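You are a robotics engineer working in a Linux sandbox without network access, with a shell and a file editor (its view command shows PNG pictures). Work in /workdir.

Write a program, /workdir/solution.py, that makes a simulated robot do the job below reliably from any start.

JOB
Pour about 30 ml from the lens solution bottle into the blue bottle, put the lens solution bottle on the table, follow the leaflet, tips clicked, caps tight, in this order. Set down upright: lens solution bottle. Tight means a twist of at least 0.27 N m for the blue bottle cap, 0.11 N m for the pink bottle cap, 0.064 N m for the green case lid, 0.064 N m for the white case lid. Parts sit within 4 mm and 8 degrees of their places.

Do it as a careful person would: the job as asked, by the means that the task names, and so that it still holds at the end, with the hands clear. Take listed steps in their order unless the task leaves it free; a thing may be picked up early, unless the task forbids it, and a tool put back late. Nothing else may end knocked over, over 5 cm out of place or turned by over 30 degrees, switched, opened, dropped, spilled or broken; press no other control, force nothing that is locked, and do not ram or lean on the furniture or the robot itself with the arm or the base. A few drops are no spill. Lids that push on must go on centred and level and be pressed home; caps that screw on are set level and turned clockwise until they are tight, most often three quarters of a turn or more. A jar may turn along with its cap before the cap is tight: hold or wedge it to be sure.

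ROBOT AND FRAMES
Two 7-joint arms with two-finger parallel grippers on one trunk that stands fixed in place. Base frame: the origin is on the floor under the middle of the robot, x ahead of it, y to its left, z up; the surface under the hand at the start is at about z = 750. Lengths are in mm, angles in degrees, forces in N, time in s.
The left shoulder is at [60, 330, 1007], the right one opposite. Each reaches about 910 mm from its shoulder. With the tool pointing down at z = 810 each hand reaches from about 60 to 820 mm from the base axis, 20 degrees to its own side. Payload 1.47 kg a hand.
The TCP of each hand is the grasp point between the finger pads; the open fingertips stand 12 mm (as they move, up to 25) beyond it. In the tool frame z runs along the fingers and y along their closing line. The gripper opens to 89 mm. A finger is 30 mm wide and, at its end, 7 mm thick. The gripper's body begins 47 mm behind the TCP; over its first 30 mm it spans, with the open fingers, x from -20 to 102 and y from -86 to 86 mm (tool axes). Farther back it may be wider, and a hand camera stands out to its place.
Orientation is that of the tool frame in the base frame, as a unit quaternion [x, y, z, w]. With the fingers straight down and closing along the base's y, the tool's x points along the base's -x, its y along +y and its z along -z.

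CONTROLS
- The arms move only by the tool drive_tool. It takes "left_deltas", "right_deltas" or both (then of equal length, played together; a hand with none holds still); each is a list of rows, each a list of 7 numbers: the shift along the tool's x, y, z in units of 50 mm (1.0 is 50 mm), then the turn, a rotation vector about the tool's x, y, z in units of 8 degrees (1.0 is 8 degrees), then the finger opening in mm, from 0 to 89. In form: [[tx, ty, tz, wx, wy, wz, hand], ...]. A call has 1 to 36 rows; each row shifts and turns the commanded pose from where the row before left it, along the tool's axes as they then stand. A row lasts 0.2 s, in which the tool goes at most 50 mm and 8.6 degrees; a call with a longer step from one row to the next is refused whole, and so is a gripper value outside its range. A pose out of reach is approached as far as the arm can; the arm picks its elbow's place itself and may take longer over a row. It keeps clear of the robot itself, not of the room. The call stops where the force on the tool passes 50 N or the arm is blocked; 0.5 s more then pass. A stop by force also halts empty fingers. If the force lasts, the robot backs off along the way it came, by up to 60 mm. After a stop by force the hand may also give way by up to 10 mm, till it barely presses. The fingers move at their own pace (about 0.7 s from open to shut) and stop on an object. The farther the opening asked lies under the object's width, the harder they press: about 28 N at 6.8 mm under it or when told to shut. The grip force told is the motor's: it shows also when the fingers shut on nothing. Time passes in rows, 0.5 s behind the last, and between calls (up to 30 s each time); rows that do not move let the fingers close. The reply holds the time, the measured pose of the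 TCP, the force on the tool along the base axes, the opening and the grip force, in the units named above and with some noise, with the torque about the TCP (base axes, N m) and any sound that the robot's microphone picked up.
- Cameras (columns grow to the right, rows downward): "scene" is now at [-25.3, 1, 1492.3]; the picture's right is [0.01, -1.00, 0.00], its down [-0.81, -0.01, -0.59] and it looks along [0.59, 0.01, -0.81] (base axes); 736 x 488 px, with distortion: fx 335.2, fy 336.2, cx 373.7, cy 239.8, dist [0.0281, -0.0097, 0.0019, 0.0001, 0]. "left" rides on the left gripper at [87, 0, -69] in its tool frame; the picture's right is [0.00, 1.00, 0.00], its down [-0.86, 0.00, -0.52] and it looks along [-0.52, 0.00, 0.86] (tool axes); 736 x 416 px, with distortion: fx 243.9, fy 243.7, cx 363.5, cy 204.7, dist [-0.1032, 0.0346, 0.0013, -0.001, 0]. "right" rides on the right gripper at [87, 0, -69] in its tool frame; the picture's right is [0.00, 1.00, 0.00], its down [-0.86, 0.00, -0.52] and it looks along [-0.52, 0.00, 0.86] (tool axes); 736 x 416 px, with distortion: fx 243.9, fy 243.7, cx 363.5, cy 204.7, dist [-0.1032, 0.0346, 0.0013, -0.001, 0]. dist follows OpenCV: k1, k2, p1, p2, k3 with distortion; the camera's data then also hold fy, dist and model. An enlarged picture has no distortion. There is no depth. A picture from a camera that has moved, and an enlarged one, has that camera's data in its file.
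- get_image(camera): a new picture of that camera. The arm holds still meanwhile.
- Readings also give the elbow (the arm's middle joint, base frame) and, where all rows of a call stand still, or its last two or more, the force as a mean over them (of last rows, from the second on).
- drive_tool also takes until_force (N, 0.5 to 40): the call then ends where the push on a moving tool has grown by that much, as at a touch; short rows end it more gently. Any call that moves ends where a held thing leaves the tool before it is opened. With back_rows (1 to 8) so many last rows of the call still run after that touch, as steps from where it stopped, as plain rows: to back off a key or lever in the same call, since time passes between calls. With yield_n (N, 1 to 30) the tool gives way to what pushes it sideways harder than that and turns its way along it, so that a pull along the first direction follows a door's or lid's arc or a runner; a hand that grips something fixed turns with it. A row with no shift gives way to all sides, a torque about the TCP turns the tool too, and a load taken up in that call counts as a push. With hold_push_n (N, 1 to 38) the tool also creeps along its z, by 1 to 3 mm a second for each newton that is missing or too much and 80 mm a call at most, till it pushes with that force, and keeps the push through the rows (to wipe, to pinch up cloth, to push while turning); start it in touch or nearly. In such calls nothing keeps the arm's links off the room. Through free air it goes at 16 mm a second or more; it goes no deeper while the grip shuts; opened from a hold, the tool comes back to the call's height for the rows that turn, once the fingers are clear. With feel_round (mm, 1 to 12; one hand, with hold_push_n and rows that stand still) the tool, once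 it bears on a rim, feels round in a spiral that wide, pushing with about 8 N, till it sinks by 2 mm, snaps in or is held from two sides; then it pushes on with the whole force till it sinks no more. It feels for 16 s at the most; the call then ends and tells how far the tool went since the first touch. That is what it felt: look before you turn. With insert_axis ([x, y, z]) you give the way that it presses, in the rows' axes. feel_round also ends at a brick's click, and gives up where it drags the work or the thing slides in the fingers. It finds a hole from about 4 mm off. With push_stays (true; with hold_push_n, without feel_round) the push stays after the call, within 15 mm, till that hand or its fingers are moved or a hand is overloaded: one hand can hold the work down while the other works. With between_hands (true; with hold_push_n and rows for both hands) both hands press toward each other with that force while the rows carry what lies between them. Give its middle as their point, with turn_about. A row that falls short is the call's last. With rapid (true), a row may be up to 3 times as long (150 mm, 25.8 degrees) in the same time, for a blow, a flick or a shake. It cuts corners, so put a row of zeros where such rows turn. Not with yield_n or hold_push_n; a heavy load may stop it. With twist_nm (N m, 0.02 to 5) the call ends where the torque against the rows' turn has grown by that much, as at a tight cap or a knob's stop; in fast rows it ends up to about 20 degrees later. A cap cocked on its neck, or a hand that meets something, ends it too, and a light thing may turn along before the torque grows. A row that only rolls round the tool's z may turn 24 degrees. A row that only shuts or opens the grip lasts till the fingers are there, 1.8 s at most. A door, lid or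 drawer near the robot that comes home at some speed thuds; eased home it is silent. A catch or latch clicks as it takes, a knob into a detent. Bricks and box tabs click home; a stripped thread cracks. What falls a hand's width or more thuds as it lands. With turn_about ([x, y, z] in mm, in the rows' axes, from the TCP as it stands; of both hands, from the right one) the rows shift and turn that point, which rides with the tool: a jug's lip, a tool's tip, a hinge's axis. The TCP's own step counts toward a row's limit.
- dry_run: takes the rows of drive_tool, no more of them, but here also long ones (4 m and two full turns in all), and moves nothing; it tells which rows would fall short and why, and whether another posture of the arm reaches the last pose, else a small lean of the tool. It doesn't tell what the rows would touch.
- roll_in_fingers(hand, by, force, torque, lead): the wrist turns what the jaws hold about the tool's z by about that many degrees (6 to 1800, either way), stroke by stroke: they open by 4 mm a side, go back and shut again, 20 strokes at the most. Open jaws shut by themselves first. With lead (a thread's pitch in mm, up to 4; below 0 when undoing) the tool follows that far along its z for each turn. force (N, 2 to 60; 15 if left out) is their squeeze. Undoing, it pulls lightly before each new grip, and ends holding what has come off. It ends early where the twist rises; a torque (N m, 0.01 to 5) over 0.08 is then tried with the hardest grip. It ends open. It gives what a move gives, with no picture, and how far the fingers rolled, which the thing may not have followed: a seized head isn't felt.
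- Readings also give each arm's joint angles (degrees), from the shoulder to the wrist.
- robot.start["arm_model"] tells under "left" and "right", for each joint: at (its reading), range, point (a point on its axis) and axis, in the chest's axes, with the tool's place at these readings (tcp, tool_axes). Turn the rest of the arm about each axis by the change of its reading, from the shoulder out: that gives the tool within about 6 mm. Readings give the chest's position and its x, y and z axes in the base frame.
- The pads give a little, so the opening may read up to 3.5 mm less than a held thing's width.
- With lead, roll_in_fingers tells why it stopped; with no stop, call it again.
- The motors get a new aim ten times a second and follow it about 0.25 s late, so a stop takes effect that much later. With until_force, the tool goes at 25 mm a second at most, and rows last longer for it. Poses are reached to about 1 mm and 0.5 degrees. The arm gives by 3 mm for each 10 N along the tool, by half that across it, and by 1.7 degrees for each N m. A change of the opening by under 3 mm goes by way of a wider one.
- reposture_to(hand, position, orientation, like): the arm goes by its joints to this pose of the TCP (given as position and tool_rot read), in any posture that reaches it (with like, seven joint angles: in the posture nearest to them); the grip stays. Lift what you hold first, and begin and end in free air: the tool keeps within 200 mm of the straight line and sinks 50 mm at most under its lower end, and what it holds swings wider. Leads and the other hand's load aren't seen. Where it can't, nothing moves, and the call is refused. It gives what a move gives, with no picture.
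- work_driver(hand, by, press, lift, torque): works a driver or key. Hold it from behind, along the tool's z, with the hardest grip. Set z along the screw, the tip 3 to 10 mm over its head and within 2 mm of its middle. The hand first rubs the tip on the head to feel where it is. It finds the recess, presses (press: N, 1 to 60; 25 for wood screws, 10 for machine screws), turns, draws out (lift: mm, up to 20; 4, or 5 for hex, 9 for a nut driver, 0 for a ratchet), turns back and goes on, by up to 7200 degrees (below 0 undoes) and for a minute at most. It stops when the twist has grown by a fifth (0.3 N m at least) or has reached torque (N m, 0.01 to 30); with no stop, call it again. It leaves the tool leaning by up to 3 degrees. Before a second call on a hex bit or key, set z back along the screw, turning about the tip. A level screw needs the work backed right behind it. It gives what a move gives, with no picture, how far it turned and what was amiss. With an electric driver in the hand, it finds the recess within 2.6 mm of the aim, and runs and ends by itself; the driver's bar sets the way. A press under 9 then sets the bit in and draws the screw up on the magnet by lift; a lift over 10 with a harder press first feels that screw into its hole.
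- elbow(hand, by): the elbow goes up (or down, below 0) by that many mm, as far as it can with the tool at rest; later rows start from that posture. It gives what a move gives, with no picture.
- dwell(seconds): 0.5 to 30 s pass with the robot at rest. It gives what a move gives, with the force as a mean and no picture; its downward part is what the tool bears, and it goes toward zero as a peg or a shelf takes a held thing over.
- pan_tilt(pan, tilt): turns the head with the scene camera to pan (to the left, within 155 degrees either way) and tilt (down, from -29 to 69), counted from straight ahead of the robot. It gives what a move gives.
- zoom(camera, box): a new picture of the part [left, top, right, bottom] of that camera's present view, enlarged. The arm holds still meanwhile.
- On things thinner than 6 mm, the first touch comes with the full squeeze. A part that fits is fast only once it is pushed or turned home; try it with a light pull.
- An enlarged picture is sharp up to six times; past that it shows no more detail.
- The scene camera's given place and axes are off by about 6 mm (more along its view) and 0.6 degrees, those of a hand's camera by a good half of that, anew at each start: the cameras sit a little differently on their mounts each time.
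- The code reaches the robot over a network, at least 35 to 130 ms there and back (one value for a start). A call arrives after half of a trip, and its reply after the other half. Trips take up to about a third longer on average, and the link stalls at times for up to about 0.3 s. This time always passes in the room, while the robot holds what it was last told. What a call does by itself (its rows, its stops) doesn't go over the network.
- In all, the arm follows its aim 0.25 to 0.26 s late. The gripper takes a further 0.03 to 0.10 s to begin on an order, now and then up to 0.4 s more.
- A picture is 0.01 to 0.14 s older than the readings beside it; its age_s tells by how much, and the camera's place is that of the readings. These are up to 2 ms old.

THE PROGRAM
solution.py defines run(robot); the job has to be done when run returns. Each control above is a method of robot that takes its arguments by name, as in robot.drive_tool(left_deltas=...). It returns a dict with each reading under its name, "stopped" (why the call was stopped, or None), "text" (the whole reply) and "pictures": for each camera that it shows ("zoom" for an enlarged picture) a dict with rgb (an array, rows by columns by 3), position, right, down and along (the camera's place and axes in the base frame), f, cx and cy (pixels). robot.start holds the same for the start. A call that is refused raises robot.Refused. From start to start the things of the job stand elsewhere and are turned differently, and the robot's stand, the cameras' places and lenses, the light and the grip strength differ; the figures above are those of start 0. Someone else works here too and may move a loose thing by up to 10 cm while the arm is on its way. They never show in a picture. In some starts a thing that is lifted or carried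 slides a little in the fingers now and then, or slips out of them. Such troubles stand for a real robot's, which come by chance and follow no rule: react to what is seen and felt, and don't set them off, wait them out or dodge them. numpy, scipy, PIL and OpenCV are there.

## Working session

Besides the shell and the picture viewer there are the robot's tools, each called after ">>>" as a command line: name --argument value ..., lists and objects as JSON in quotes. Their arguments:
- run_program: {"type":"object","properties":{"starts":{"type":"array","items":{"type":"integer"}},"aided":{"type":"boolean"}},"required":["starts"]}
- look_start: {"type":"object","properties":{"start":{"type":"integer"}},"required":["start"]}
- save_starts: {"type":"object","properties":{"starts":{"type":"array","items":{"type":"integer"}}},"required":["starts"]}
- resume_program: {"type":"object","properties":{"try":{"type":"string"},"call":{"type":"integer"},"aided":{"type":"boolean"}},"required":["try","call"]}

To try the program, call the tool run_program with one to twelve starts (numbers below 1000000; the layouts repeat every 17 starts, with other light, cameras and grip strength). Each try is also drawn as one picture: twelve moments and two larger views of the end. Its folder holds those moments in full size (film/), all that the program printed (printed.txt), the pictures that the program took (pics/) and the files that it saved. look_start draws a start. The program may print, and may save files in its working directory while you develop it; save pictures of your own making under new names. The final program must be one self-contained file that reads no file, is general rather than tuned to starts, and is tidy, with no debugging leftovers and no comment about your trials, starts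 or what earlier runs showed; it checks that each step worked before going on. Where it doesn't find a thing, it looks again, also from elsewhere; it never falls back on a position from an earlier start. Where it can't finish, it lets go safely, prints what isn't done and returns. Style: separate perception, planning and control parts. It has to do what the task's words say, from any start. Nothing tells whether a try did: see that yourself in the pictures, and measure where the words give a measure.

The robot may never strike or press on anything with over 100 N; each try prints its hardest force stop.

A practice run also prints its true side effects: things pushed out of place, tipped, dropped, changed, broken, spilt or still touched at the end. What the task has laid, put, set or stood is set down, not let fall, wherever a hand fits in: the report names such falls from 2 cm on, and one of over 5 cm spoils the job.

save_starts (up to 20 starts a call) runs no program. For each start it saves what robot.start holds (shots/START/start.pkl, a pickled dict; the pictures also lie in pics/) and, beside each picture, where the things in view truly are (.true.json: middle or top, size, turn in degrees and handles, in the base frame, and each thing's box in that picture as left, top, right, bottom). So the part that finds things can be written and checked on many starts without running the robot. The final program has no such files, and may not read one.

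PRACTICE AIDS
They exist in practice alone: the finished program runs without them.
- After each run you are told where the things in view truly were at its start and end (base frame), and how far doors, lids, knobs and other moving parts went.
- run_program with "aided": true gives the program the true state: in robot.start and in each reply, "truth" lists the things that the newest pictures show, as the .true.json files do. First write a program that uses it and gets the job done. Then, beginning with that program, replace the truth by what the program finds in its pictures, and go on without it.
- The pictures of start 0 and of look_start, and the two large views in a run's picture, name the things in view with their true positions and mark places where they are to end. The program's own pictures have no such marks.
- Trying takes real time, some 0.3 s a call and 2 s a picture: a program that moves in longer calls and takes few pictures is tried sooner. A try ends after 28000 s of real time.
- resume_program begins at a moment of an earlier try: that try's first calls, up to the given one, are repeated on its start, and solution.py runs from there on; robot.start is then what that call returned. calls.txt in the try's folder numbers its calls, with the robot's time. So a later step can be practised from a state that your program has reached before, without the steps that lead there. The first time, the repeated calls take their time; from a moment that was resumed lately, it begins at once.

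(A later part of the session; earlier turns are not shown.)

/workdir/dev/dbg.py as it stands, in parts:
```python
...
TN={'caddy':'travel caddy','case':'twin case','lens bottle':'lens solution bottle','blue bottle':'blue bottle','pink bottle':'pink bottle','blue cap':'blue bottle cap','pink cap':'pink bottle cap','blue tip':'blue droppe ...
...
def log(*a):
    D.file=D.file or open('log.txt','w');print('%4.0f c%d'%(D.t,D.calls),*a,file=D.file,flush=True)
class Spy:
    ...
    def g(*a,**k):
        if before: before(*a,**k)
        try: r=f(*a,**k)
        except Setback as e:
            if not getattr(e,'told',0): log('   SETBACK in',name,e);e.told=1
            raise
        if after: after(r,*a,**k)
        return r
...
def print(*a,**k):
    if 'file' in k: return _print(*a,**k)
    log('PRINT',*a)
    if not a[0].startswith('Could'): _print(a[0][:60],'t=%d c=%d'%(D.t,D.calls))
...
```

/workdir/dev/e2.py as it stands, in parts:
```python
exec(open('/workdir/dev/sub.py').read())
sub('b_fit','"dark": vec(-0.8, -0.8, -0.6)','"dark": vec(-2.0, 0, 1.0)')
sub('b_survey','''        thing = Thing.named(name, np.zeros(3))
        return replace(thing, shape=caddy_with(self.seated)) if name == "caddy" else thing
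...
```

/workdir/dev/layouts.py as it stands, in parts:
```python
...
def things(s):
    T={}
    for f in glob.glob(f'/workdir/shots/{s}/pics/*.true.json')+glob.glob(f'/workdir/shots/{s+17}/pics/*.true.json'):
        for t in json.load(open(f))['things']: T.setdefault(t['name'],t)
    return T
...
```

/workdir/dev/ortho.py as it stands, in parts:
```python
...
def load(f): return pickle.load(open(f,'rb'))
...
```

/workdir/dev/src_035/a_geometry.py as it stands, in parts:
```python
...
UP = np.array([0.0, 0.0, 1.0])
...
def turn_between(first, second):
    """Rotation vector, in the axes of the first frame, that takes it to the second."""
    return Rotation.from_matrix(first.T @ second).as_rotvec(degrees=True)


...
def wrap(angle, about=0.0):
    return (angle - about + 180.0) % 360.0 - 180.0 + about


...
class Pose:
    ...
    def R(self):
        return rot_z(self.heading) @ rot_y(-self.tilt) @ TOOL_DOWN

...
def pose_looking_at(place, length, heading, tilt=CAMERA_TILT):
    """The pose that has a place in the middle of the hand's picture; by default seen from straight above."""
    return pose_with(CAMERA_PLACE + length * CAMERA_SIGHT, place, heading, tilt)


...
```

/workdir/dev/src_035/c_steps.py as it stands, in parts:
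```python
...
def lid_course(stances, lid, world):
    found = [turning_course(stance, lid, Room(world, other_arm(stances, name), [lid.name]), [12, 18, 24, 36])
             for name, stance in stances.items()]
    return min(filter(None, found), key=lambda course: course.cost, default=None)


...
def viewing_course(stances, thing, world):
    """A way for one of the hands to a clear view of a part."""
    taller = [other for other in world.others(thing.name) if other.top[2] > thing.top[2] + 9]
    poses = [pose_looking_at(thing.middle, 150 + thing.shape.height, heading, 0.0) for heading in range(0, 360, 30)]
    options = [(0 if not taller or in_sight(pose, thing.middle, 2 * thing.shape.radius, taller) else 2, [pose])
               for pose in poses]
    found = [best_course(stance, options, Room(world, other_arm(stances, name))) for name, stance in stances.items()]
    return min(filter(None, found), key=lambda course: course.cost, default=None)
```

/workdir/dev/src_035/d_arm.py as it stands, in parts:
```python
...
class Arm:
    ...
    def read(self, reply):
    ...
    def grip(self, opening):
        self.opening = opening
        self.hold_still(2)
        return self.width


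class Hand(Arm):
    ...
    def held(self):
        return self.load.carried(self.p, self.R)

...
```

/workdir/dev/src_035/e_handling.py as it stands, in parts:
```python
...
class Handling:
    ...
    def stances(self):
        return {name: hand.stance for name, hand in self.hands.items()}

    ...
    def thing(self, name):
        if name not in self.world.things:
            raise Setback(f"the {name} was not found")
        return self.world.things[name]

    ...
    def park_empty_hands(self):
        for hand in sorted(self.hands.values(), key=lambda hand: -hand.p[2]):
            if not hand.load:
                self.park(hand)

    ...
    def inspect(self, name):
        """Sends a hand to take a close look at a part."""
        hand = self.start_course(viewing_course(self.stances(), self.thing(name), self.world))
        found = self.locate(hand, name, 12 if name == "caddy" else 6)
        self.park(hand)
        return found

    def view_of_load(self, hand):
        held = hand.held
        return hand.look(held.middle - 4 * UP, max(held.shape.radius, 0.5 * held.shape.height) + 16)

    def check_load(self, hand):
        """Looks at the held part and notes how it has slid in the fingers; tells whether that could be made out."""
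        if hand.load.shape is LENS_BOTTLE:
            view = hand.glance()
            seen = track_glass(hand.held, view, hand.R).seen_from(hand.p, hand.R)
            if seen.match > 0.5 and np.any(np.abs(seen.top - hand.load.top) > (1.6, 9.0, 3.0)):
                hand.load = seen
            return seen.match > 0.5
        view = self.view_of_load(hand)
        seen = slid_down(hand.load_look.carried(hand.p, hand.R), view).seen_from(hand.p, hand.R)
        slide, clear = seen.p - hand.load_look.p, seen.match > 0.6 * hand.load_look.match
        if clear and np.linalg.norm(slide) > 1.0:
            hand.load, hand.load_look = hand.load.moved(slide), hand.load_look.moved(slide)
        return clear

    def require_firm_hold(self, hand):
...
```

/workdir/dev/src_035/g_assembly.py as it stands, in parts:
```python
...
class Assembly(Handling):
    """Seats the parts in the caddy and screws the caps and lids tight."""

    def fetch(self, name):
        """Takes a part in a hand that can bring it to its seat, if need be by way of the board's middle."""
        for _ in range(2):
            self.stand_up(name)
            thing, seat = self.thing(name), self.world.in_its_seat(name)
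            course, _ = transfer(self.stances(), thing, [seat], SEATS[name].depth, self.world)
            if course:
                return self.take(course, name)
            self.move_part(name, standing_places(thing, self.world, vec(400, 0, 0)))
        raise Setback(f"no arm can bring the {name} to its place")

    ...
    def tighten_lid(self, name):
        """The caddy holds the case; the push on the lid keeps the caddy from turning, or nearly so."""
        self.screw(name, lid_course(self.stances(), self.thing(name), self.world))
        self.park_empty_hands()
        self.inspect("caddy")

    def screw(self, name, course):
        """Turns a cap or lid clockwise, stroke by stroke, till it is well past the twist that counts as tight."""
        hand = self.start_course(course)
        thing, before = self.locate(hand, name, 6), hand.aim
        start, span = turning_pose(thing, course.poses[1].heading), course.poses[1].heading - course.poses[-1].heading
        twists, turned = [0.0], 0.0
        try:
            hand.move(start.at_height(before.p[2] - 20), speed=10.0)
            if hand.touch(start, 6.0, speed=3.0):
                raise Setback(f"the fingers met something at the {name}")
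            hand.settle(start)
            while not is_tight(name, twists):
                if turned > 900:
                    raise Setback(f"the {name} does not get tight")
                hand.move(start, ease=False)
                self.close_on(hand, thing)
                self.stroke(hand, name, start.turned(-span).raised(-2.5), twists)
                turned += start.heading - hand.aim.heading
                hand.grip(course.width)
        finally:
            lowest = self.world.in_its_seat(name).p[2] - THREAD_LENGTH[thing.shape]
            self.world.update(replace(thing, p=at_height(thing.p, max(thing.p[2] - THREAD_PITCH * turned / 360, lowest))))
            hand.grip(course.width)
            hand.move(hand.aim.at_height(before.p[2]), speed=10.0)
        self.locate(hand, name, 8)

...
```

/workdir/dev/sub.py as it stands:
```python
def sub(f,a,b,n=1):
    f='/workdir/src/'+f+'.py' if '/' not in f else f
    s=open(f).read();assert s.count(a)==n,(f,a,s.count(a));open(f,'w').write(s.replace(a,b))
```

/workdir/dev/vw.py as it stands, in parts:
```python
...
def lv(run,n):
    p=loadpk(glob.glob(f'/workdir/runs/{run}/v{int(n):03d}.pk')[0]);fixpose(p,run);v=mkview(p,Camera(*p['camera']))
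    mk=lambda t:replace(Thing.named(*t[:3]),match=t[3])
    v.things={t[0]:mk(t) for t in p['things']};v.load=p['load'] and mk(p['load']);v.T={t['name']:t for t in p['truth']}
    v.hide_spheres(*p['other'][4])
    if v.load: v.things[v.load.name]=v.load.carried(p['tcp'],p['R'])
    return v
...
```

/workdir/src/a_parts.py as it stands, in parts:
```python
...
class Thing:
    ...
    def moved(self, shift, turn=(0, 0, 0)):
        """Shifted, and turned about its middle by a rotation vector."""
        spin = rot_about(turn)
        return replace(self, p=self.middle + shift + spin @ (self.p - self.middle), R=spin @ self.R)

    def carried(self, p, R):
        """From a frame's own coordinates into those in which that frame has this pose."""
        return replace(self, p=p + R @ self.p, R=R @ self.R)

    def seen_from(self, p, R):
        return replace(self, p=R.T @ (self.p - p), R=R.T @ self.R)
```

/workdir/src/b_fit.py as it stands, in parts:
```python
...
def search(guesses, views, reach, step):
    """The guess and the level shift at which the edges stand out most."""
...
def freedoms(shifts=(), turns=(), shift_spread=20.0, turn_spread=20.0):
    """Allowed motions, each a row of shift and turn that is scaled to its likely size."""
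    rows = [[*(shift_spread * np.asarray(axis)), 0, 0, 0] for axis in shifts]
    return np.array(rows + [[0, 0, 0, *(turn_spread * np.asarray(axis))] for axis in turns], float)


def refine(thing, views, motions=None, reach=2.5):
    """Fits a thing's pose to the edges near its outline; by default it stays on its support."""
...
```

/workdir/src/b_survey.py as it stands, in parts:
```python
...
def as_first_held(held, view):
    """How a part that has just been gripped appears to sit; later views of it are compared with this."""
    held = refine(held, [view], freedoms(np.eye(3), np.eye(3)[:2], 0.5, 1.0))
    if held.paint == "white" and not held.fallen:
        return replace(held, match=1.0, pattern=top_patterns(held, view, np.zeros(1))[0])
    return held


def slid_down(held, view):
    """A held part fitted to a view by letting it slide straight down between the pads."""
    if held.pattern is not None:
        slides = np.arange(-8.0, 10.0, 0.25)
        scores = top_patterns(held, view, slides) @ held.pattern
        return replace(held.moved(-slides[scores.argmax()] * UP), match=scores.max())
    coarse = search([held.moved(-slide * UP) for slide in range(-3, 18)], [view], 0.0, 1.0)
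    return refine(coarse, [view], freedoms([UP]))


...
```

```bash
cd /workdir; cat > dev/e3.py <<'EOF'
exec(open('/workdir/dev/sub.py').read())
sub('c_steps','''    poses = [pose_looking_at(thing.middle, 150 + thing.shape.height, heading, 0.0) for heading in range(0, 360, 30)]
''','''    length = 150 + max(thing.shape.height, 1.5 * thing.shape.radius)
    poses = [pose_looking_at(thing.middle, length, heading, 0.0) for heading in range(0, 360, 30)]
''')
sub('g_assembly','''    """Seats the parts in the caddy and screws the caps and lids tight."""

''','''    """Seats the parts in the caddy and screws the caps and lids tight."""

    tightened = frozenset()

''')
sub('g_assembly','''        self.screw(name, lid_course(self.stances(), self.thing(name), self.world))
        self.park_empty_hands()
        self.inspect("caddy")
''','''        if name not in self.tightened:
            self.screw(name, lid_course(self.stances(), self.thing(name), self.world))
            self.park_empty_hands()
        self.inspect("caddy")
''')
sub('g_assembly','''                hand.grip(course.width)
        finally:
            lowest''','''                hand.grip(course.width)
            self.tightened |= {name}
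        finally:
            lowest''')
EOF
python3 dev/e3.py
grep -n "STEP seat the case" -A48 runs/035_start3/log.txt | cut -c1-170 | grep -v "touch" | head -60; grep -h "load case" runs/03[45]*/log.txt | cut -c1-140
```

```text
149: 960 c632 STEP seat the case
150- 960 c636 take case left h7 t0 cost 0.1
151- 967 c640  v102 see case m0.96 at [524.27 197.13 767.  ] err [0.27 0.13 0.  ] lean 0/0 yaw 0.4 moved 2.6
153- 972 c644  v103 see case m0.93 at [523.98 197.08 767.  ] err [-0.02  0.08  0.  ] lean 0/0 yaw 0.4 moved 0.3
154- 974 c645   grip 62.9 27.6 [-0.12 -0.01  0.07]
155- 987 c654  v105 see caddy m0.96 at [ 548.3  -150.74  771.72] err [ 0.3   0.26 -0.28] lean 0/0 yaw 0.4 moved 0.6
156- 987 c655  v106 load case True m0.58/0.90 s-2.4 true [ 0.46 -0.62  1.38] lean 0/0 w 62.4
159- 997 c665  v107 load case True m0.59/0.90 s0.1 true [ 0.83 -0.23  2.08] lean 0/0 w 62.4
162-1002 c671  v108 load case True m0.57/0.90 s-0.0 true [-0.08  0.46  1.88] lean 0/0 w 62.4
165-1007 c677  v109 load case True m0.65/0.90 s0.0 true [0.36 0.31 1.88] lean 0/0 w 62.4
168-1016 c688  v110 load case True m0.58/0.90 s0.1 true [ 0.63 -0.    1.98] lean 0/1 w 62.4
171-1024 c697  v111 load case True m0.60/0.90 s0.1 true [ 0.5  -0.27  1.88] lean 0/0 w 62.4
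174-1033 c708  v112 load case True m0.59/0.90 s-0.1 true [ 0.07 -0.18  1.88] lean 0/0 w 62.4
177-1042 c719  v113 load case True m0.63/0.90 s0.1 true [ 0.05 -0.21  1.88] lean 1/0 w 62.4
180-1051 c730  v114 load case True m0.59/0.90 s-0.0 true [ 0.41 -0.4   1.87] lean 0/0 w 62.4
183-1056 c736  v115 load case True m0.65/0.90 s-0.0 true [0.58 0.34 1.58] lean 1/1 w 62.4
186-1063 c745  v116 load case True m0.55/0.90 s-0.2 true [ 0.24 -0.09  1.88] lean 0/1 w 62.4
189-1072 c756  v117 load case True m0.55/0.90 s-0.2 true [ 0.67 -0.15  1.78] lean 0/0 w 62.4
192-1079 c764  v118 load case True m0.61/0.90 s-0.2 true [ 0.29 -0.43  1.38] lean 0/1 w 62.4
195-1084 c770  v119 load case True m0.62/0.90 s-0.2 true [0.48 0.47 1.38] lean 0/1 w 62.4
 953 c605  v105 load case True m0.87/0.88 s0.1 true [0.21 0.01 0.1 ] lean 0/0 w 62.7
1110 c645  v119 load case True m0.81/0.92 s0.0 true [-0.    0.09 -0.1 ] lean 0/0 w 62.8
 985 c576  v105 load case True m0.95/0.92 s-0.0 true [ 0.48 -0.23 -0.6 ] lean 0/0 w 62.7
1067 c631  v110 load case True m0.87/0.94 s-0.1 true [0.59 0.32 0.3 ] lean 0/0 w 62.6
 973 c607  v108 load case False m0.42/0.91 s3.5 true [-0.01  0.01 -1.2 ] lean 0/0 w 61.6
 991 c620  v112 load case False m0.40/0.91 s3.5 true [-0.01  0.01 -1.2 ] lean 0/0 w 61.6
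1042 c649  v118 load case True m0.95/0.86 s-0.0 true [-0.91 -0.42 -0.01] lean 0/0 w 62.8
 935 c574  v105 load case True m0.95/0.91 s0.1 true [ 0.46 -0.1  -0.5 ] lean 0/0 w 62.6
1078 c659  v122 load case True m0.84/0.87 s0.0 true [ 0.16 -0.12 -0.6 ] lean 0/0 w 62.8
1107 c718  v117 load case True m0.90/0.67 s-0.1 true [-0.33  0.45 -0.3 ] lean 0/1 w 62.7
1058 c632  v115 load case True m0.85/0.93 s-0.1 true [-0.22  0.37 -0.7 ] lean 0/1 w 62.7
1249 c772  v126 load case True m0.81/0.90 s0.0 true [ 1.31 -0.08 -0.7 ] lean 0/1 w 63.1
1259 c782  v127 load case True m0.87/0.90 s-0.1 true [ 1.14  0.2  -1.  ] lean 0/1 w 63.1
1266 c788  v128 load case True m0.88/0.90 s-0.2 true [ 1.72 -0.04 -0.6 ] lean 0/1 w 63.1
1273 c795  v129 load case True m0.89/0.90 s-0.1 true [ 1.47 -0.01 -0.91] lean 0/1 w 63.1
 962 c587  v105 load case True m0.89/0.92 s-0.0 true [-0.04 -0.03 -0.7 ] lean 0/0 w 62.9
1161 c851  v118 load case True m0.86/0.85 s-0.1 true [-0.11  0.45 -0.8 ] lean 0/0 w 62.6
1100 c738  v106 load case True m0.94/0.92 s0.0 true [-0.22  0.22 -0.1 ] lean 0/1 w 62.8
1112 c748  v107 load case False m0.53/0.92 s1.4 true [ 0.12 -0.14 -0.5 ] lean 0/1 w 62.3
1119 c755  v108 load case True m0.55/0.92 s1.5 true [-0.34 -0.02 -1.97] lean 0/0 w 62.3
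1126 c762  v109 load case True m0.61/0.92 s-0.0 true [-0.22 -0.5  -1.87] lean 0/1 w 62.3
1133 c769  v110 load case True m0.62/0.92 s-0.0 true [-0.44  0.09 -1.77] lean 0/1 w 62.3
1142 c778  v111 load case True m0.60/0.92 s0.0 true [-0.32 -0.31 -1.87] lean 0/1 w 62.3
1151 c787  v112 load case False m0.40/0.92 s-0.4 true [-0.72 -0.33 -2.17] lean 0/3 w 62.3
1162 c798  v113 load case False m0.42/0.92 s-0.5 true [-0.33  0.07 -2.17] lean 0/3 w 62.3
1173 c809  v114 load case False m0.45/0.92 s-0.6 true [-0.75  0.28 -2.47] lean 0/3 w 62.3
1183 c820  v115 load case False m0.43/0.92 s-0.5 true [-0.13  0.23 -1.87] lean 0/3 w 62.3
1190 c826  v116 load case True m0.56/0.92 s-0.0 true [-0.2   0.2  -2.07] lean 0/0 w 62.3
1196 c832  v117 load case True m0.58/0.92 s-0.1 true [-0.4  -0.01 -2.17] lean 0/0 w 62.3
1204 c840  v118 load case True m0.57/0.92 s-0.1 true [-0.45 -0.07 -2.17] lean 0/0 w 62.3
1211 c846  v119 load case True m0.60/0.92 s-0.1 true [-0.77  0.2  -2.17] lean 0/1 w 62.3
1217 c852  v120 load case True m0.56/0.92 s-0.1 true [-0.55  0.03 -1.87] lean 0/1 w 62.3
1228 c863  v121 load case True m0.57/0.92 s-0.1 true [ 0.13  0.34 -2.47] lean 0/0 w 62.3
1235 c870  v122 load case False m0.53/0.92 s-0.1 true [-0.73 -0.13 -2.27] lean 0/0 w 62.3
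1258 c888  v126 load case True m0.58/0.92 s-0.1 true [ 0.15  0.22 -2.67] lean 0/0 w 62.3
1302 c922  v132 load case True m0.93/0.89 s-0.1 true [ 0.31  0.08 -0.69] lean 0/0 w 63.0
1144 c841  v107 load case True m0.89/0.95 s-0.2 true [ 0.35 -0.41  0.2 ] lean 0/0 w 62.5
1186 c833  v112 load case True m0.81/0.88 s0.1 true [ 0.33 -0.48 -0.7 ] lean 0/0 w 62.8
1099 c851  v109 load case True m0.91/0.91 s-0.1 true [ 0.09 -0.13 -0.1 ] lean 0/0 w 62.5
1017 c723  v107 load case True m0.88/0.88 s0.0 true [ 0.39  0.37 -0.4 ] lean 0/1 w 63.0
1356 c1010  v132 load case True m0.83/0.88 s0.0 true [ 0.55 -0.17 -0.7 ] lean 1/0 w 62.9
1230 c804  v127 load case True m0.93/0.91 s0.0 true [ 0.53 -0.44 -0.6 ] lean 0/0 w 62.9
1134 c722  v115 load case True m0.88/0.90 s0.0 true [ 0.18  0.2  -0.6 ] lean 0/0 w 62.9
 987 c655  v106 load case True m0.58/0.90 s-2.4 true [ 0.46 -0.62  1.38] lean 0/0 w 62.4
 997 c665  v107 load case True m0.59/0.90 s0.1 true [ 0.83 -0.23  2.08] lean 0/0 w 62.4
1002 c671  v108 load case True m0.57/0.90 s-0.0 true [-0.08  0.46  1.88] lean 0/0 w 62.4
1007 c677  v109 load case True m0.65/0.90 s0.0 true [0.36 0.31 1.88] lean 0/0 w 62.4
1016 c688  v110 load case True m0.58/0.90 s0.1 true [ 0.63 -0.    1.98] lean 0/1 w 62.4
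1024 c697  v111 load case True m0.60/0.90 s0.1 true [ 0.5  -0.27  1.88] lean 0/0 w 62.4
1033 c708  v112 load case True m0.59/0.90 s-0.1 true [ 0.07 -0.18  1.88] lean 0/0 w 62.4
1042 c719  v113 load case True m0.63/0.90 s0.1 true [ 0.05 -0.21  1.88] lean 1/0 w 62.4
1051 c730  v114 load case True m0.59/0.90 s-0.0 true [ 0.41 -0.4   1.87] lean 0/0 w 62.4
1056 c736  v115 load case True m0.65/0.90 s-0.0 true [0.58 0.34 1.58] lean 1/1 w 62.4
1063 c745  v116 load case True m0.55/0.90 s-0.2 true [ 0.24 -0.09  1.88] lean 0/1 w 62.4
1072 c756  v117 load case True m0.55/0.90 s-0.2 true [ 0.67 -0.15  1.78] lean 0/0 w 62.4
1079 c764  v118 load case True m0.61/0.90 s-0.2 true [ 0.29 -0.43  1.38] lean 0/1 w 62.4
1084 c770  v119 load case True m0.62/0.90 s-0.2 true [0.48 0.47 1.38] lean 0/1 w 62.4
1093 c781  v120 load case True m0.59/0.90 s-0.4 true [ 0.09 -0.53  1.38] lean 0/2 w 62.4
1102 c792  v121 load case False m0.52/0.90 s-0.4 true [ 0.57 -0.34  1.78] lean 0/1 w 62.4
1107 c798  v122 load case True m0.59/0.90 s-0.5 true [ 0.95 -0.28  1.58] lean 0/0 w 62.4
1129 c816  v126 load case False m0.49/0.90 s3.8 true [-0.37 -0.38  1.48] lean 0/0 w 62.4
1179 c852  v132 load case True m0.60/0.86 s0.4 true [-0.24 -0.37 -1.7 ] lean 0/0 w 62.9
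1187 c858  v133 load case True m0.58/0.86 s0.4 true [-0.3 -0.4 -1.4] lean 0/0 w 62.9
1196 c869  v134 load case True m0.56/0.86 s0.4 true [-0.02  0.34 -1.4 ] lean 0/0 w 62.9
1202 c875  v135 load case True m0.58/0.86 s0.4 true [ 0.26 -0.34 -1.4 ] lean 0/0 w 62.9
1208 c881  v136 load case True m0.57/0.86 s0.4 true [ 0.36  0.36 -1.4 ] lean 0/0 w 62.2
1214 c887  v137 load case True m0.56/0.86 s0.4 true [-0.44  0.06 -1.6 ] lean 0/1 w 62.2
1221 c894  v138 load case True m0.57/0.86 s0.3 true [ 0.46  0.06 -1.4 ] lean 0/0 w 62.2
1231 c905  v139 load case True m0.58/0.86 s0.3 true [-0.04  0.22 -1.4 ] lean 0/1 w 62.2
1241 c916  v140 load case True m0.57/0.86 s0.3 true [-0.04  0.02 -1.4 ] lean 0/0 w 62.2
1248 c923  v141 load case True m0.55/0.86 s0.3 true [ 0.54 -0.46 -1.6 ] lean 0/0 w 62.2
1254 c929  v142 load case False m0.50/0.86 s0.3 true [ 0.18  0.14 -1.7 ] lean 0/1 w 62.2
1260 c935  v143 load case False m0.51/0.86 s0.3 true [ 0.58  0.04 -1.6 ] lean 0/0 w 62.2
1268 c943  v144 load case True m0.58/0.86 s0.1 true [ 0.56 -0.14 -1.8 ] lean 0/2 w 62.2
1274 c949  v145 load case True m0.56/0.86 s0.1 true [ 0.16 -0.66 -1.9 ] lean 0/2 w 62.2
1283 c959  v146 load case True m0.58/0.86 s0.1 true [-0.38  0.09 -1.4 ] lean 0/2 w 62.2
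1290 c967  v147 load case True m0.55/0.86 s0.3 true [-0.08  0.4  -1.7 ] lean 0/0 w 62.2
1296 c973  v148 load case False m0.51/0.86 s0.3 true [-0.58 -0.14 -1.7 ] lean 0/0 w 62.2
1319 c991  v152 load case True m0.58/0.86 s0.3 true [ 0.12  0.06 -2.5 ] lean 0/0 w 62.2
1363 c1024  v158 load case True m0.92/0.91 s-0.2 true [ 0.71 -0.46 -0.09] lean 1/1 w 62.6
1190 c827  v113 load case True m0.88/0.93 s-0.1 true [-0.2   0.45  0.3 ] lean 0/0 w 62.6
```

```bash
cd /workdir; python3 dev/vw.py 4 035_3:104:case 035_3:106:case 035_3:132:case 034_3:108:case 035_13:106:case 035_13:107:case 035_13:110:case 035_13:113:case; grep -n "v106 load case" -B3 -A8 runs/035_start13/log.txt | cut -c1-150
```

```text
153-1088 c726  v103 see case m0.94 at [ 522.81 -207.21  767.  ] err [ 0.81 -0.21  0.  ] lean 0/0 yaw -0.4 moved 0.5
154-1092 c729   grip 62.8 22.1 [ 0.21  0.33 -0.05]
155-1100 c737  v105 see caddy m1.00 at [ 359.29 -129.67  771.71] err [ 0.29 -0.67 -0.29] lean 0/0 yaw 0.0 moved 0.8
156:1100 c738  v106 load case True m0.94/0.92 s0.0 true [-0.22  0.22 -0.1 ] lean 0/1 w 62.8
157-1104 c739   touch False short [-0.66  0.65 -0.51] F [-0.7 -0.7 -0.4]
158-1111 c746   touch True short [ 0.74  0.85 15.29] F [0.4 0.4 0.4]
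159-1112 c748  v107 load case False m0.53/0.92 s1.4 true [ 0.12 -0.14 -0.5 ] lean 0/1 w 62.3
160-1114 c750   touch False short [ 0.14  0.75 -0.01] F [-0.3  0.3 -1. ]
161-1118 c753   touch True short [ 0.24  0.55 15.59] F [0.1 0.  0.9]
162-1119 c755  v108 load case True m0.55/0.92 s1.5 true [-0.34 -0.02 -1.97] lean 0/0 w 62.3
163-1122 c757   touch False short [-0.16  0.05  0.21] F [ 0.4 -0.4  0.1]
164-1125 c760   touch True short [ 0.94  0.05 14.21] F [0.1 0.2 1.2]
```

View /workdir/pics/t.png

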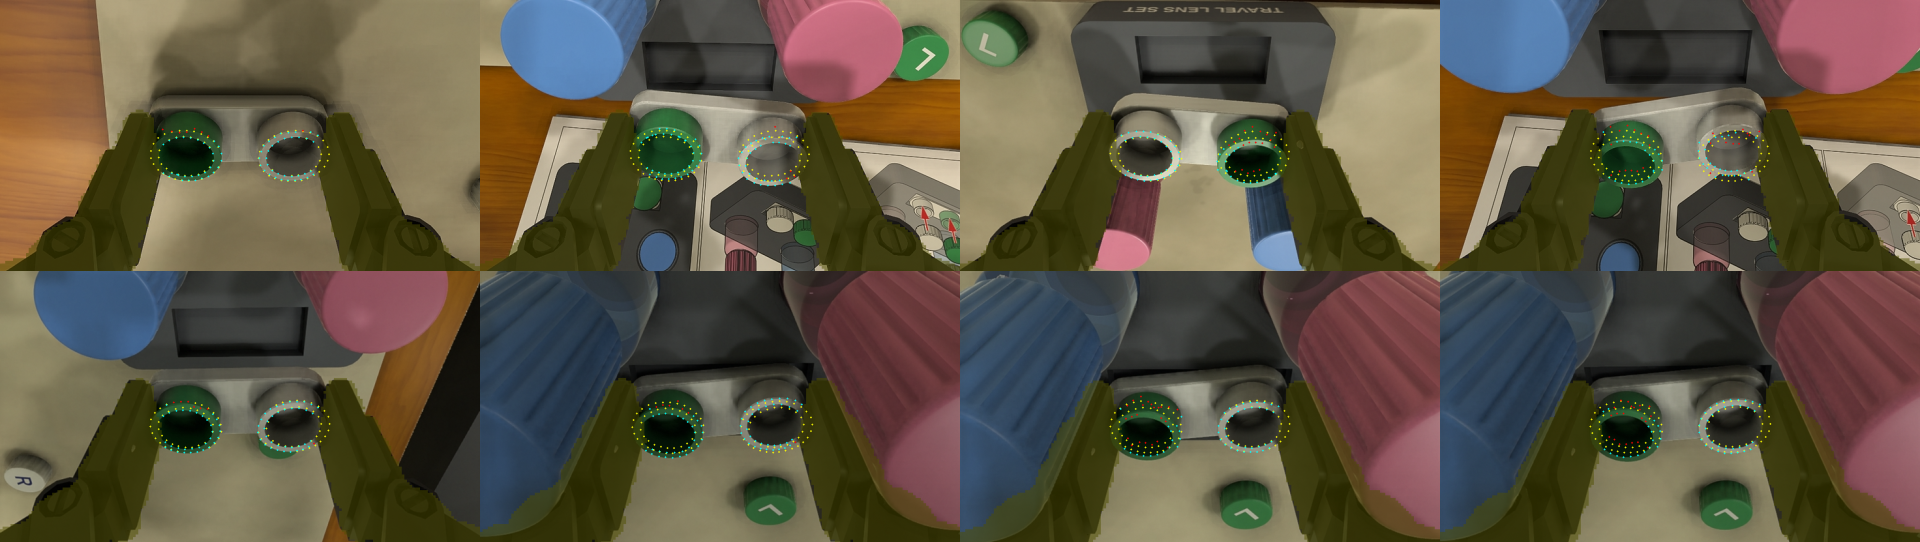

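```bash
cd /workdir; cat > dev/t25.py <<'EOF'
exec(open('/workdir/dev/vw.py').read().split("if __name__")[0])
import re
res={}
for d in sorted(glob.glob('/workdir/runs/03[45]*')):
    run=d.split('/')[-1];first=None;k=0
    for l in open(d+'/log.txt'):
        m=re.search(r'v(\d+) see case',l)
        if m and ' see case' in l: last=int(m[1]);first=None
        m=re.search(r'v(\d+) load case',l)
        if not m: continue
        if first is None:
            v=lv(run,last+1);load=v.load;first=as_first_held(v.things['case'],v).seen_from(v.pk['tcp'],v.pk['R']);k=0
        k+=1
        if k>3 and k%4: continue
        v=lv(run,m[1]);p,R=v.pk['tcp'],v.pk['R'];held=first.carried(p,R);t=v.T[TN['case']];o=[]
        b=load.carried(p,R);o.append('true %s %5.1f |'%(R.T@(t['centre']-b.middle),wrap(t['yaw']-b.yaw)))
        coarse=search([held.moved(-s*UP,w*UP) for s in range(-3,10) for w in range(-15,16,3)],[v],0.,1.)
        for key,fr in [('z',freedoms([UP],[UP])),('xz',np.vstack([freedoms([UP],[UP]),freedoms([R[:,0]],[],1.0)]))]:
            f=refine(coarse,[v],fr);g=b.moved(f.middle-held.middle,wrap(f.yaw-held.yaw)*UP)
            e=R.T@(t['centre']-g.middle);y=wrap(t['yaw']-g.yaw);o.append('%s m%.2f %s %4.1f'%(key,f.match/first.match,e,y));res.setdefault(key,[]).append([*e,y])
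        if abs(wrap(t['yaw']-b.yaw))>1.4 or abs(y)>1.4: print(run[2:],m[1],*o)
for k,r in res.items(): print(k,len(r),np.mean(r,0),np.std(r,0))
EOF
python3 dev/t25.py
```

```text
4_start3 108 true [-0.01  0.01 -1.2 ]  11.5 | z m0.98 [-0.01  0.01 -0.69]  0.2 xz m0.98 [ 0.04  0.01 -0.73]  0.2
4_start3 112 true [-0.01  0.01 -1.2 ]  11.5 | z m0.98 [-0.01  0.01 -0.68]  0.2 xz m0.98 [ 0.07  0.01 -0.75]  0.2
4_start6 117 true [-0.33  0.45 -0.3 ]  -1.5 | z m1.33 [-0.33  0.45 -0.25] -0.8 xz m1.33 [-0.53  0.45 -0.06] -0.8
5_start13 107 true [ 0.12 -0.14 -0.5 ]   6.4 | z m1.01 [ 0.12 -0.14 -0.45]  1.0 xz m1.02 [-0.51 -0.13  0.14]  1.1
5_start13 108 true [-0.33 -0.03 -0.5 ]   5.8 | z m0.98 [-0.33 -0.03 -0.34]  0.5 xz m0.99 [-0.49 -0.03 -0.19]  0.5
5_start13 109 true [-0.21 -0.51 -0.4 ]   6.2 | z m0.99 [-0.21 -0.51 -0.21]  0.9 xz m0.99 [ 0.16 -0.51 -0.54]  0.9
5_start13 113 true [-0.32  0.06 -0.7 ]   5.9 | z m0.90 [-0.32  0.06 -0.44]  0.5 xz m0.97 [-1.7   0.06  0.72]  0.6
5_start13 117 true [-0.39 -0.02 -0.7 ]   6.8 | z m0.99 [-0.39 -0.02 -0.38]  1.3 xz m0.99 [-0.54 -0.02 -0.24]  1.3
5_start13 121 true [ 0.13  0.33 -1.  ]   7.0 | z m1.00 [ 0.14  0.33 -0.67]  1.5 xz m1.00 [-0.03  0.33 -0.52]  1.5
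5_start3 106 true [ 0.47 -0.62 -1.  ]  -7.0 | z m1.06 [ 0.46 -0.62 -0.36] -1.1 xz m1.06 [ 0.46 -0.62 -0.36] -1.1
5_start3 107 true [ 0.84 -0.22 -0.3 ]  -6.4 | z m1.02 [ 0.84 -0.23  0.29] -0.2 xz m1.02 [ 0.66 -0.23  0.46] -0.2
5_start3 108 true [-0.07  0.47 -0.5 ]  -6.4 | z m1.03 [-0.07  0.47  0.11] -0.2 xz m1.03 [-0.27  0.47  0.29] -0.2
5_start3 109 true [ 0.37  0.32 -0.5 ]  -6.5 | z m1.02 [0.37 0.32 0.1 ] -0.3 xz m1.03 [0.22 0.32 0.25] -0.3
5_start3 113 true [ 0.06 -0.2  -0.5 ]  -6.7 | z m1.01 [ 0.05 -0.2   0.09] -0.5 xz m1.03 [-0.21 -0.2   0.32] -0.5
5_start3 117 true [ 0.68 -0.14 -0.6 ]  -7.3 | z m1.02 [ 0.68 -0.14  0.11] -0.6 xz m1.02 [ 0.61 -0.14  0.17] -0.6
5_start3 121 true [ 0.58 -0.34 -0.6 ]  -7.6 | z m1.01 [ 0.58 -0.34  0.2 ] -0.6 xz m1.02 [ 0.38 -0.34  0.39] -0.6
5_start3 132 true [-0.24 -0.37 -1.7 ]  -6.3 | z m1.06 [-0.23 -0.36 -0.38] -0.4 xz m1.06 [-0.25 -0.36 -0.37] -0.4
5_start3 133 true [-0.3 -0.4 -1.4]  -5.8 | z m1.05 [-0.29 -0.4  -0.11]  0.2 xz m1.05 [-0.19 -0.4  -0.2 ]  0.2
5_start3 134 true [-0.02  0.34 -1.4 ]  -6.2 | z m1.04 [-0.02  0.34 -0.09] -0.2 xz m1.05 [-0.13  0.34  0.01] -0.2
5_start3 135 true [ 0.26 -0.34 -1.4 ]  -6.0 | z m1.06 [ 0.27 -0.34 -0.06] -0.0 xz m1.06 [ 0.36 -0.34 -0.14] -0.0
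5_start3 139 true [-0.04  0.22 -1.4 ]  -6.0 | z m1.05 [-0.03  0.21  0.04]  0.1 xz m1.06 [ 0.5   0.21 -0.42]  0.1
5_start3 143 true [ 0.58  0.04 -1.6 ]  -6.1 | z m1.01 [ 0.58  0.04 -0.14]  0.3 xz m1.01 [ 0.47  0.04 -0.04]  0.3
5_start3 147 true [-0.08  0.4  -1.7 ]  -6.8 | z m1.05 [-0.07  0.4  -0.01]  0.1 xz m1.05 [-0.01  0.4  -0.06]  0.1
z 48 [ 0.23 -0.02 -0.28  0.14] [0.5  0.3  0.35 0.63]
xz 48 [ 0.11 -0.02 -0.17  0.14] [0.5  0.3  0.4  0.63]
```

```bash
cd /workdir; cat > dev/e4.py <<'EOF'
exec(open('/workdir/dev/sub.py').read())
sub('b_survey','''    """A held part fitted to a view by letting it slide straight down between the pads."""''','''    """A held part fitted to a view by letting it slide straight down between the pads; the case may also swivel."""''')
sub('b_survey','''    coarse = search([held.moved(-slide * UP) for slide in range(-3, 18)], [view], 0.0, 1.0)
    return refine(coarse, [view], freedoms([UP]))
''','''    swivels, axes = ([0], []) if held.shape.round else (range(-15, 16, 3), [UP])
    guesses = [held.moved(-slide * UP, swivel * UP) for slide in range(-3, 18) for swivel in swivels]
    return refine(search(guesses, [view], 0.0, 1.0), [view], freedoms([UP], axes))
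''')
sub('e_handling','''        view = self.view_of_load(hand)
        seen = slid_down(hand.load_look.carried(hand.p, hand.R), view).seen_from(hand.p, hand.R)
        slide, clear = seen.p - hand.load_look.p, seen.match > 0.6 * hand.load_look.match
        if clear and np.linalg.norm(slide) > 1.0:
            hand.load, hand.load_look = hand.load.moved(slide), hand.load_look.moved(slide)
        return clear
''','''        view, before = self.view_of_load(hand), hand.load_look
        seen = slid_down(before.carried(hand.p, hand.R), view).seen_from(hand.p, hand.R)
        slide, swivel = seen.middle - before.middle, before.R @ turn_between(before.R, seen.R)
        clear = seen.match > 0.6 * before.match
        if clear and max(np.linalg.norm(slide), np.linalg.norm(swivel)) > 1.0:
            hand.load, hand.load_look = hand.load.moved(slide, swivel), before.moved(slide, swivel)
        return clear
''')
EOF
python3 dev/e4.py; grep -n "STEP seat the blue tip" -A46 runs/035_start10/log.txt | cut -c1-190
```

```text
81: 492 c290 STEP seat the blue tip
82- 492 c292 take blue tip right h100 t0 cost 1.0
83- 502 c296  v72 see blue tip m0.37 at [276.17 204.04 762.  ] err [ 2.17 -1.96  4.  ] lean 0/124 moved 2.6
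84- 502 c296   refit m0.89 at [273.9  206.12 758.5 ] err [-0.1   0.12  0.5 ] lean 124/124
85- 502 c296    SETBACK in take the blue tip does not rest as it seemed to
86- 502 c296 PRINT Could not seat the blue tip at attempt 1: the blue tip does not rest as it seemed to
87- 558 c331 survey caddy 1/0.58 white lid 2/0.92 blue tip 0/0.89 blue cap 2/0.70 pink tip 2/0.85 green lid 3/0.62 pink cap 2/0.69 case 2/0.56 lens bottle 2/0.61 blue bottle 1/1.00 pink bott
88- 558 c333   veto right hand would fall short: row 9, 10, 11, 12 (row 9: the arm would meet the other arm; short by 26.0 mm and 7.0 degree
89- 558 c334   veto right hand would fall short: row 9, 11, 12, 13 (row 9: the arm would meet the other arm; short by 11.0 mm and 3.0 degree
90- 558 c335   veto right hand would fall short: row 11, 12, 13 (row 11: the arm would meet the other arm; short by 55.0 mm and 0.0 degrees;
91- 558 c336   veto right hand would fall short: row 12, 13, 14 (row 12: the arm would meet the other arm; short by 69.0 mm and 0.0 degrees;
92- 558 c337   veto right hand would fall short: row 9, 10, 11, 12 (row 9: the arm would meet the other arm; short by 27.0 mm and 8.0 degree
93- 558 c338   veto right hand would fall short: row 9, 10, 11, 12, 13 (row 9: the arm would meet the other arm; short by 9.0 mm and 3.0 deg
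94- 558 c339   veto right hand would fall short: row 11, 12, 13 (row 11: the arm would meet the other arm; short by 55.0 mm and 0.0 degrees;
95- 558 c340   veto right hand would fall short: row 12, 13, 14 (row 12: the arm would meet the other arm; short by 69.0 mm and 0.0 degrees;
96- 558 c341   veto right hand would fall short: row 8, 9, 10, 11 (row 8: the arm would meet the other arm; short by 21.0 mm and 5.0 degrees
97- 558 c342   veto right hand would fall short: row 10, 11, 12 (row 10: the arm would meet the other arm; short by 72.0 mm and 0.0 degrees;
98- 558 c343   veto right hand would fall short: row 10, 11, 12 (row 10: the arm would meet the other arm; short by 39.0 mm and 0.0 degrees;
99- 558 c344   veto right hand would fall short: row 11, 12, 13 (row 11: the arm would meet the other arm; short by 58.0 mm and 0.0 degrees;
100- 558 c345   veto right hand would fall short: row 9, 10, 11, 12 (row 9: the arm would meet the other arm; short by 19.0 mm and 5.0 degree
101- 558 c346   veto right hand would fall short: row 11, 12, 13 (row 11: the arm would meet the other arm; short by 71.0 mm and 0.0 degrees;
102- 558 c347   veto right hand would fall short: row 11, 12, 13 (row 11: the arm would meet the other arm; short by 40.0 mm and 0.0 degrees;
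103- 558 c348   veto right hand would fall short: row 12, 13, 14 (row 12: the arm would meet the other arm; short by 57.0 mm and 0.0 degrees;
104- 558 c349   veto right hand would fall short: row 9, 10, 11, 12 (row 9: the arm would meet the other arm; short by 17.0 mm and 5.0 degree
105- 558 c350   veto right hand would fall short: row 11, 12, 13 (row 11: the arm would meet the other arm; short by 71.0 mm and 0.0 degrees;
106- 558 c351   veto right hand would fall short: row 11, 12, 13 (row 11: the arm would meet the other arm; short by 40.0 mm and 0.0 degrees;
107- 558 c352   veto right hand would fall short: row 12, 13, 14 (row 12: the arm would meet the other arm; short by 57.0 mm and 0.0 degrees;
108- 558 c353   veto right hand would fall short: row 8 (row 8: the arm would meet the other arm; short by 9.0 mm and 2.0 degrees; another po
109- 558 c354   veto right hand would fall short: row 10, 11 (row 10: the arm would meet the other arm; short by 53.0 mm and 0.0 degrees; ano
110- 558 c355   veto right hand would fall short: row 10 (row 10: the arm would meet the other arm; short by 21.0 mm and 0.0 degrees; another
111- 558 c356 take blue tip right h181 t-3 cost 3.9
112- 579 c361  v78 see blue tip m0.85 at [273.3  206.01 758.5 ] err [-0.7   0.01  0.5 ] lean 124/124 moved 0.6
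113- 583 c363   touch False short [-0.52  0.34 -0.3 ] F [-0.8 -0.6  0.4]
114- 584 c364   grip 23.6 28.0 [ 0.    0.05 -0.12]
115- 587 c367 put_down blue tip
116- 588 c369  v80 load blue tip True m0.78/0.95 s0.1 true [-0.43  0.61 -0.47] lean 124/124 w 23.6
117- 600 c373   touch True short [ 0.52 -1.11 24.06] F [ 0.6 -0.1 -0.4]
118- 604 c377  v81 see blue tip m0.46 at [368.79 215.53 770.  ] err [-0.21 -0.47 -1.  ] lean 0/57 moved 1.0
119- 604 c377   refit m0.65 at [368.93 216.32 770.5 ] err [-0.07  0.32 -0.5 ] lean 70/57
120- 614 c382 take blue tip left h78 t-12 cost 1.0
121- 624 c386  v82 see blue tip m0.78 at [368.9  217.36 770.5 ] err [-0.1   1.36 -0.5 ] lean 70/57 moved 1.2
122- 624 c386   refit m0.96 at [368.06 210.91 766.5 ] err [-0.94 -5.09 -4.5 ] lean 124/57
123- 624 c386    SETBACK in take the blue tip does not rest as it seemed to
124- 624 c386 PRINT Could not seat the blue tip at attempt 2: the blue tip does not rest as it seemed to
125- 689 c426 survey caddy 0/0.54 white lid 1/0.76 blue cap 1/0.56 pink tip 2/0.75 green lid 2/0.55 pink cap 1/0.60 case 2/0.57 lens bottle 2/0.55 blue bottle 0/1.00 pink bottle 1/1.00 blue 
126- 689 c428 take blue tip left h-85 t-9 cost 1.0
127- 703 c432  v89 see blue tip m0.30 at [368.23 216.89 766.5 ] err [-0.77  0.89 -4.5 ] lean 124/57 moved 6.1
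```

```bash
cd /workdir; grep -n "STEP seat the blue tip" -A140 runs/035_start10/log.txt | grep -v veto | tail -n +22 | cut -c1-150 | head -40; python3 dev/vw.py 4 035_10:72 035_10:78:blue_tip 035_10:80:blue_tip 035_10:81 035_10:82 035_10:89 035_10:82:blue_tip 035_10:89:blue_tip
```

```text
125- 689 c426 survey caddy 0/0.54 white lid 1/0.76 blue cap 1/0.56 pink tip 2/0.75 green lid 2/0.55 pink cap 1/0.60 case 2/0.57 lens bottle 2/0.55 blu
126- 689 c428 take blue tip left h-85 t-9 cost 1.0
127- 703 c432  v89 see blue tip m0.30 at [368.23 216.89 766.5 ] err [-0.77  0.89 -4.5 ] lean 124/57 moved 6.1
128- 703 c432   refit m0.54 at [368.07 217.22 770.5 ] err [-0.93  1.22 -0.5 ] lean 70/57
129- 703 c432    SETBACK in locate the blue tip is not where it was
130- 703 c432 PRINT Could not seat the blue tip at attempt 3: the blue tip is not where it was
131- 770 c473 survey caddy 1/0.55 white lid 1/0.91 blue cap 1/0.66 pink tip 2/0.86 green lid 2/0.59 pink cap 2/0.66 case 1/0.55 lens bottle 2/0.58 blu
132- 770 c475 take blue tip left h40 t0 cost 0.4
133- 780 c479  v96 see blue tip m0.55 at [368.08 211.67 770.  ] err [-0.92 -4.33 -1.  ] lean 0/57 moved 4.1
134- 780 c479   refit m0.83 at [367.48 210.33 766.5 ] err [-1.52 -5.67 -4.5 ] lean 124/57
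135- 780 c479    SETBACK in take the blue tip does not rest as it seemed to
136- 780 c479 PRINT Could not seat the blue tip at attempt 4: the blue tip does not rest as it seemed to
137- 845 c520 survey caddy 1/0.61 white lid 2/0.81 blue cap 2/0.69 pink tip 3/0.81 green lid 3/0.61 pink cap 2/0.75 case 2/0.60 lens bottle 2/0.66 blu
138- 845 c522 take blue tip left h-101 t-9 cost 2.0
139- 858 c526  v103 see blue tip m0.22 at [363.37 221.12 766.5 ] err [-5.63  5.12 -4.5 ] lean 124/57 moved 11.4
140- 858 c526   refit m0.42 at [369.2  218.96 770.  ] err [ 0.2   2.96 -1.  ] lean 0/57
141- 858 c526    SETBACK in locate the blue tip is not where it was
142- 858 c526 PRINT Could not seat the blue tip at attempt 5: the blue tip is not where it was
143- 925 c567 survey caddy 1/0.61 white lid 2/0.82 blue cap 1/0.62 pink tip 3/0.77 green lid 2/0.63 pink cap 2/0.68 case 1/0.57 lens bottle 1/0.70 blu
144- 925 c569 take blue tip left h70 t0 cost 0.3
145- 937 c573  v110 see blue tip m0.69 at [367.86 212.13 770.  ] err [-1.14 -3.87 -1.  ] lean 0/57 moved 3.4
146- 937 c573   refit m0.97 at [367.62 210.56 766.5 ] err [-1.38 -5.44 -4.5 ] lean 124/57
147- 937 c573    SETBACK in take the blue tip does not rest as it seemed to
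148- 937 c573 PRINT Could not seat the blue tip at attempt 6: the blue tip does not rest as it seemed to
149-1003 c614 survey caddy 2/0.49 white lid 2/0.69 blue cap 2/0.55 pink tip 4/0.60 green lid 3/0.57 pink cap 2/0.53 case 2/0.55 lens bottle 2/0.68 blu
150-1003 c616 take blue tip left h-101 t-9 cost 1.9
151-1018 c620  v117 see blue tip m0.23 at [363.43 221.36 766.5 ] err [-5.57  5.36 -4.5 ] lean 124/57 moved 11.6
152-1018 c620   refit m0.49 at [368.37 217.89 770.5 ] err [-0.63  1.89 -0.5 ] lean 70/57
153-1018 c620    SETBACK in locate the blue tip is not where it was
154-1018 c620 PRINT Could not seat the blue tip at attempt 7: the blue tip is not where it was
155-1084 c661 survey caddy 1/0.54 white lid 2/0.84 blue cap 2/0.62 pink tip 2/0.85 green lid 2/0.62 pink cap 2/0.58 case 2/0.55 lens bottle 2/0.62 blu
156-1084 c663 take blue tip left h60 t0 cost 0.3
157-1095 c667  v124 see blue tip m0.63 at [367.43 211.97 770.  ] err [-1.57 -4.03 -1.  ] lean 0/57 moved 4.2
158-1095 c667   refit m0.94 at [367.48 210.5  766.5 ] err [-1.52 -5.5  -4.5 ] lean 124/57
159-1095 c667    SETBACK in take the blue tip does not rest as it seemed to
160-1095 c667 PRINT Could not seat the blue tip at attempt 8: the blue tip does not rest as it seemed to
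161-1095 c667 STEP clear the hands
162-1102 c670 PRINT Not done: seat the blue tip; seat the pink tip; seat the blue cap; seat the pink cap; tighten the blue cap; tighten the pink cap; 
```

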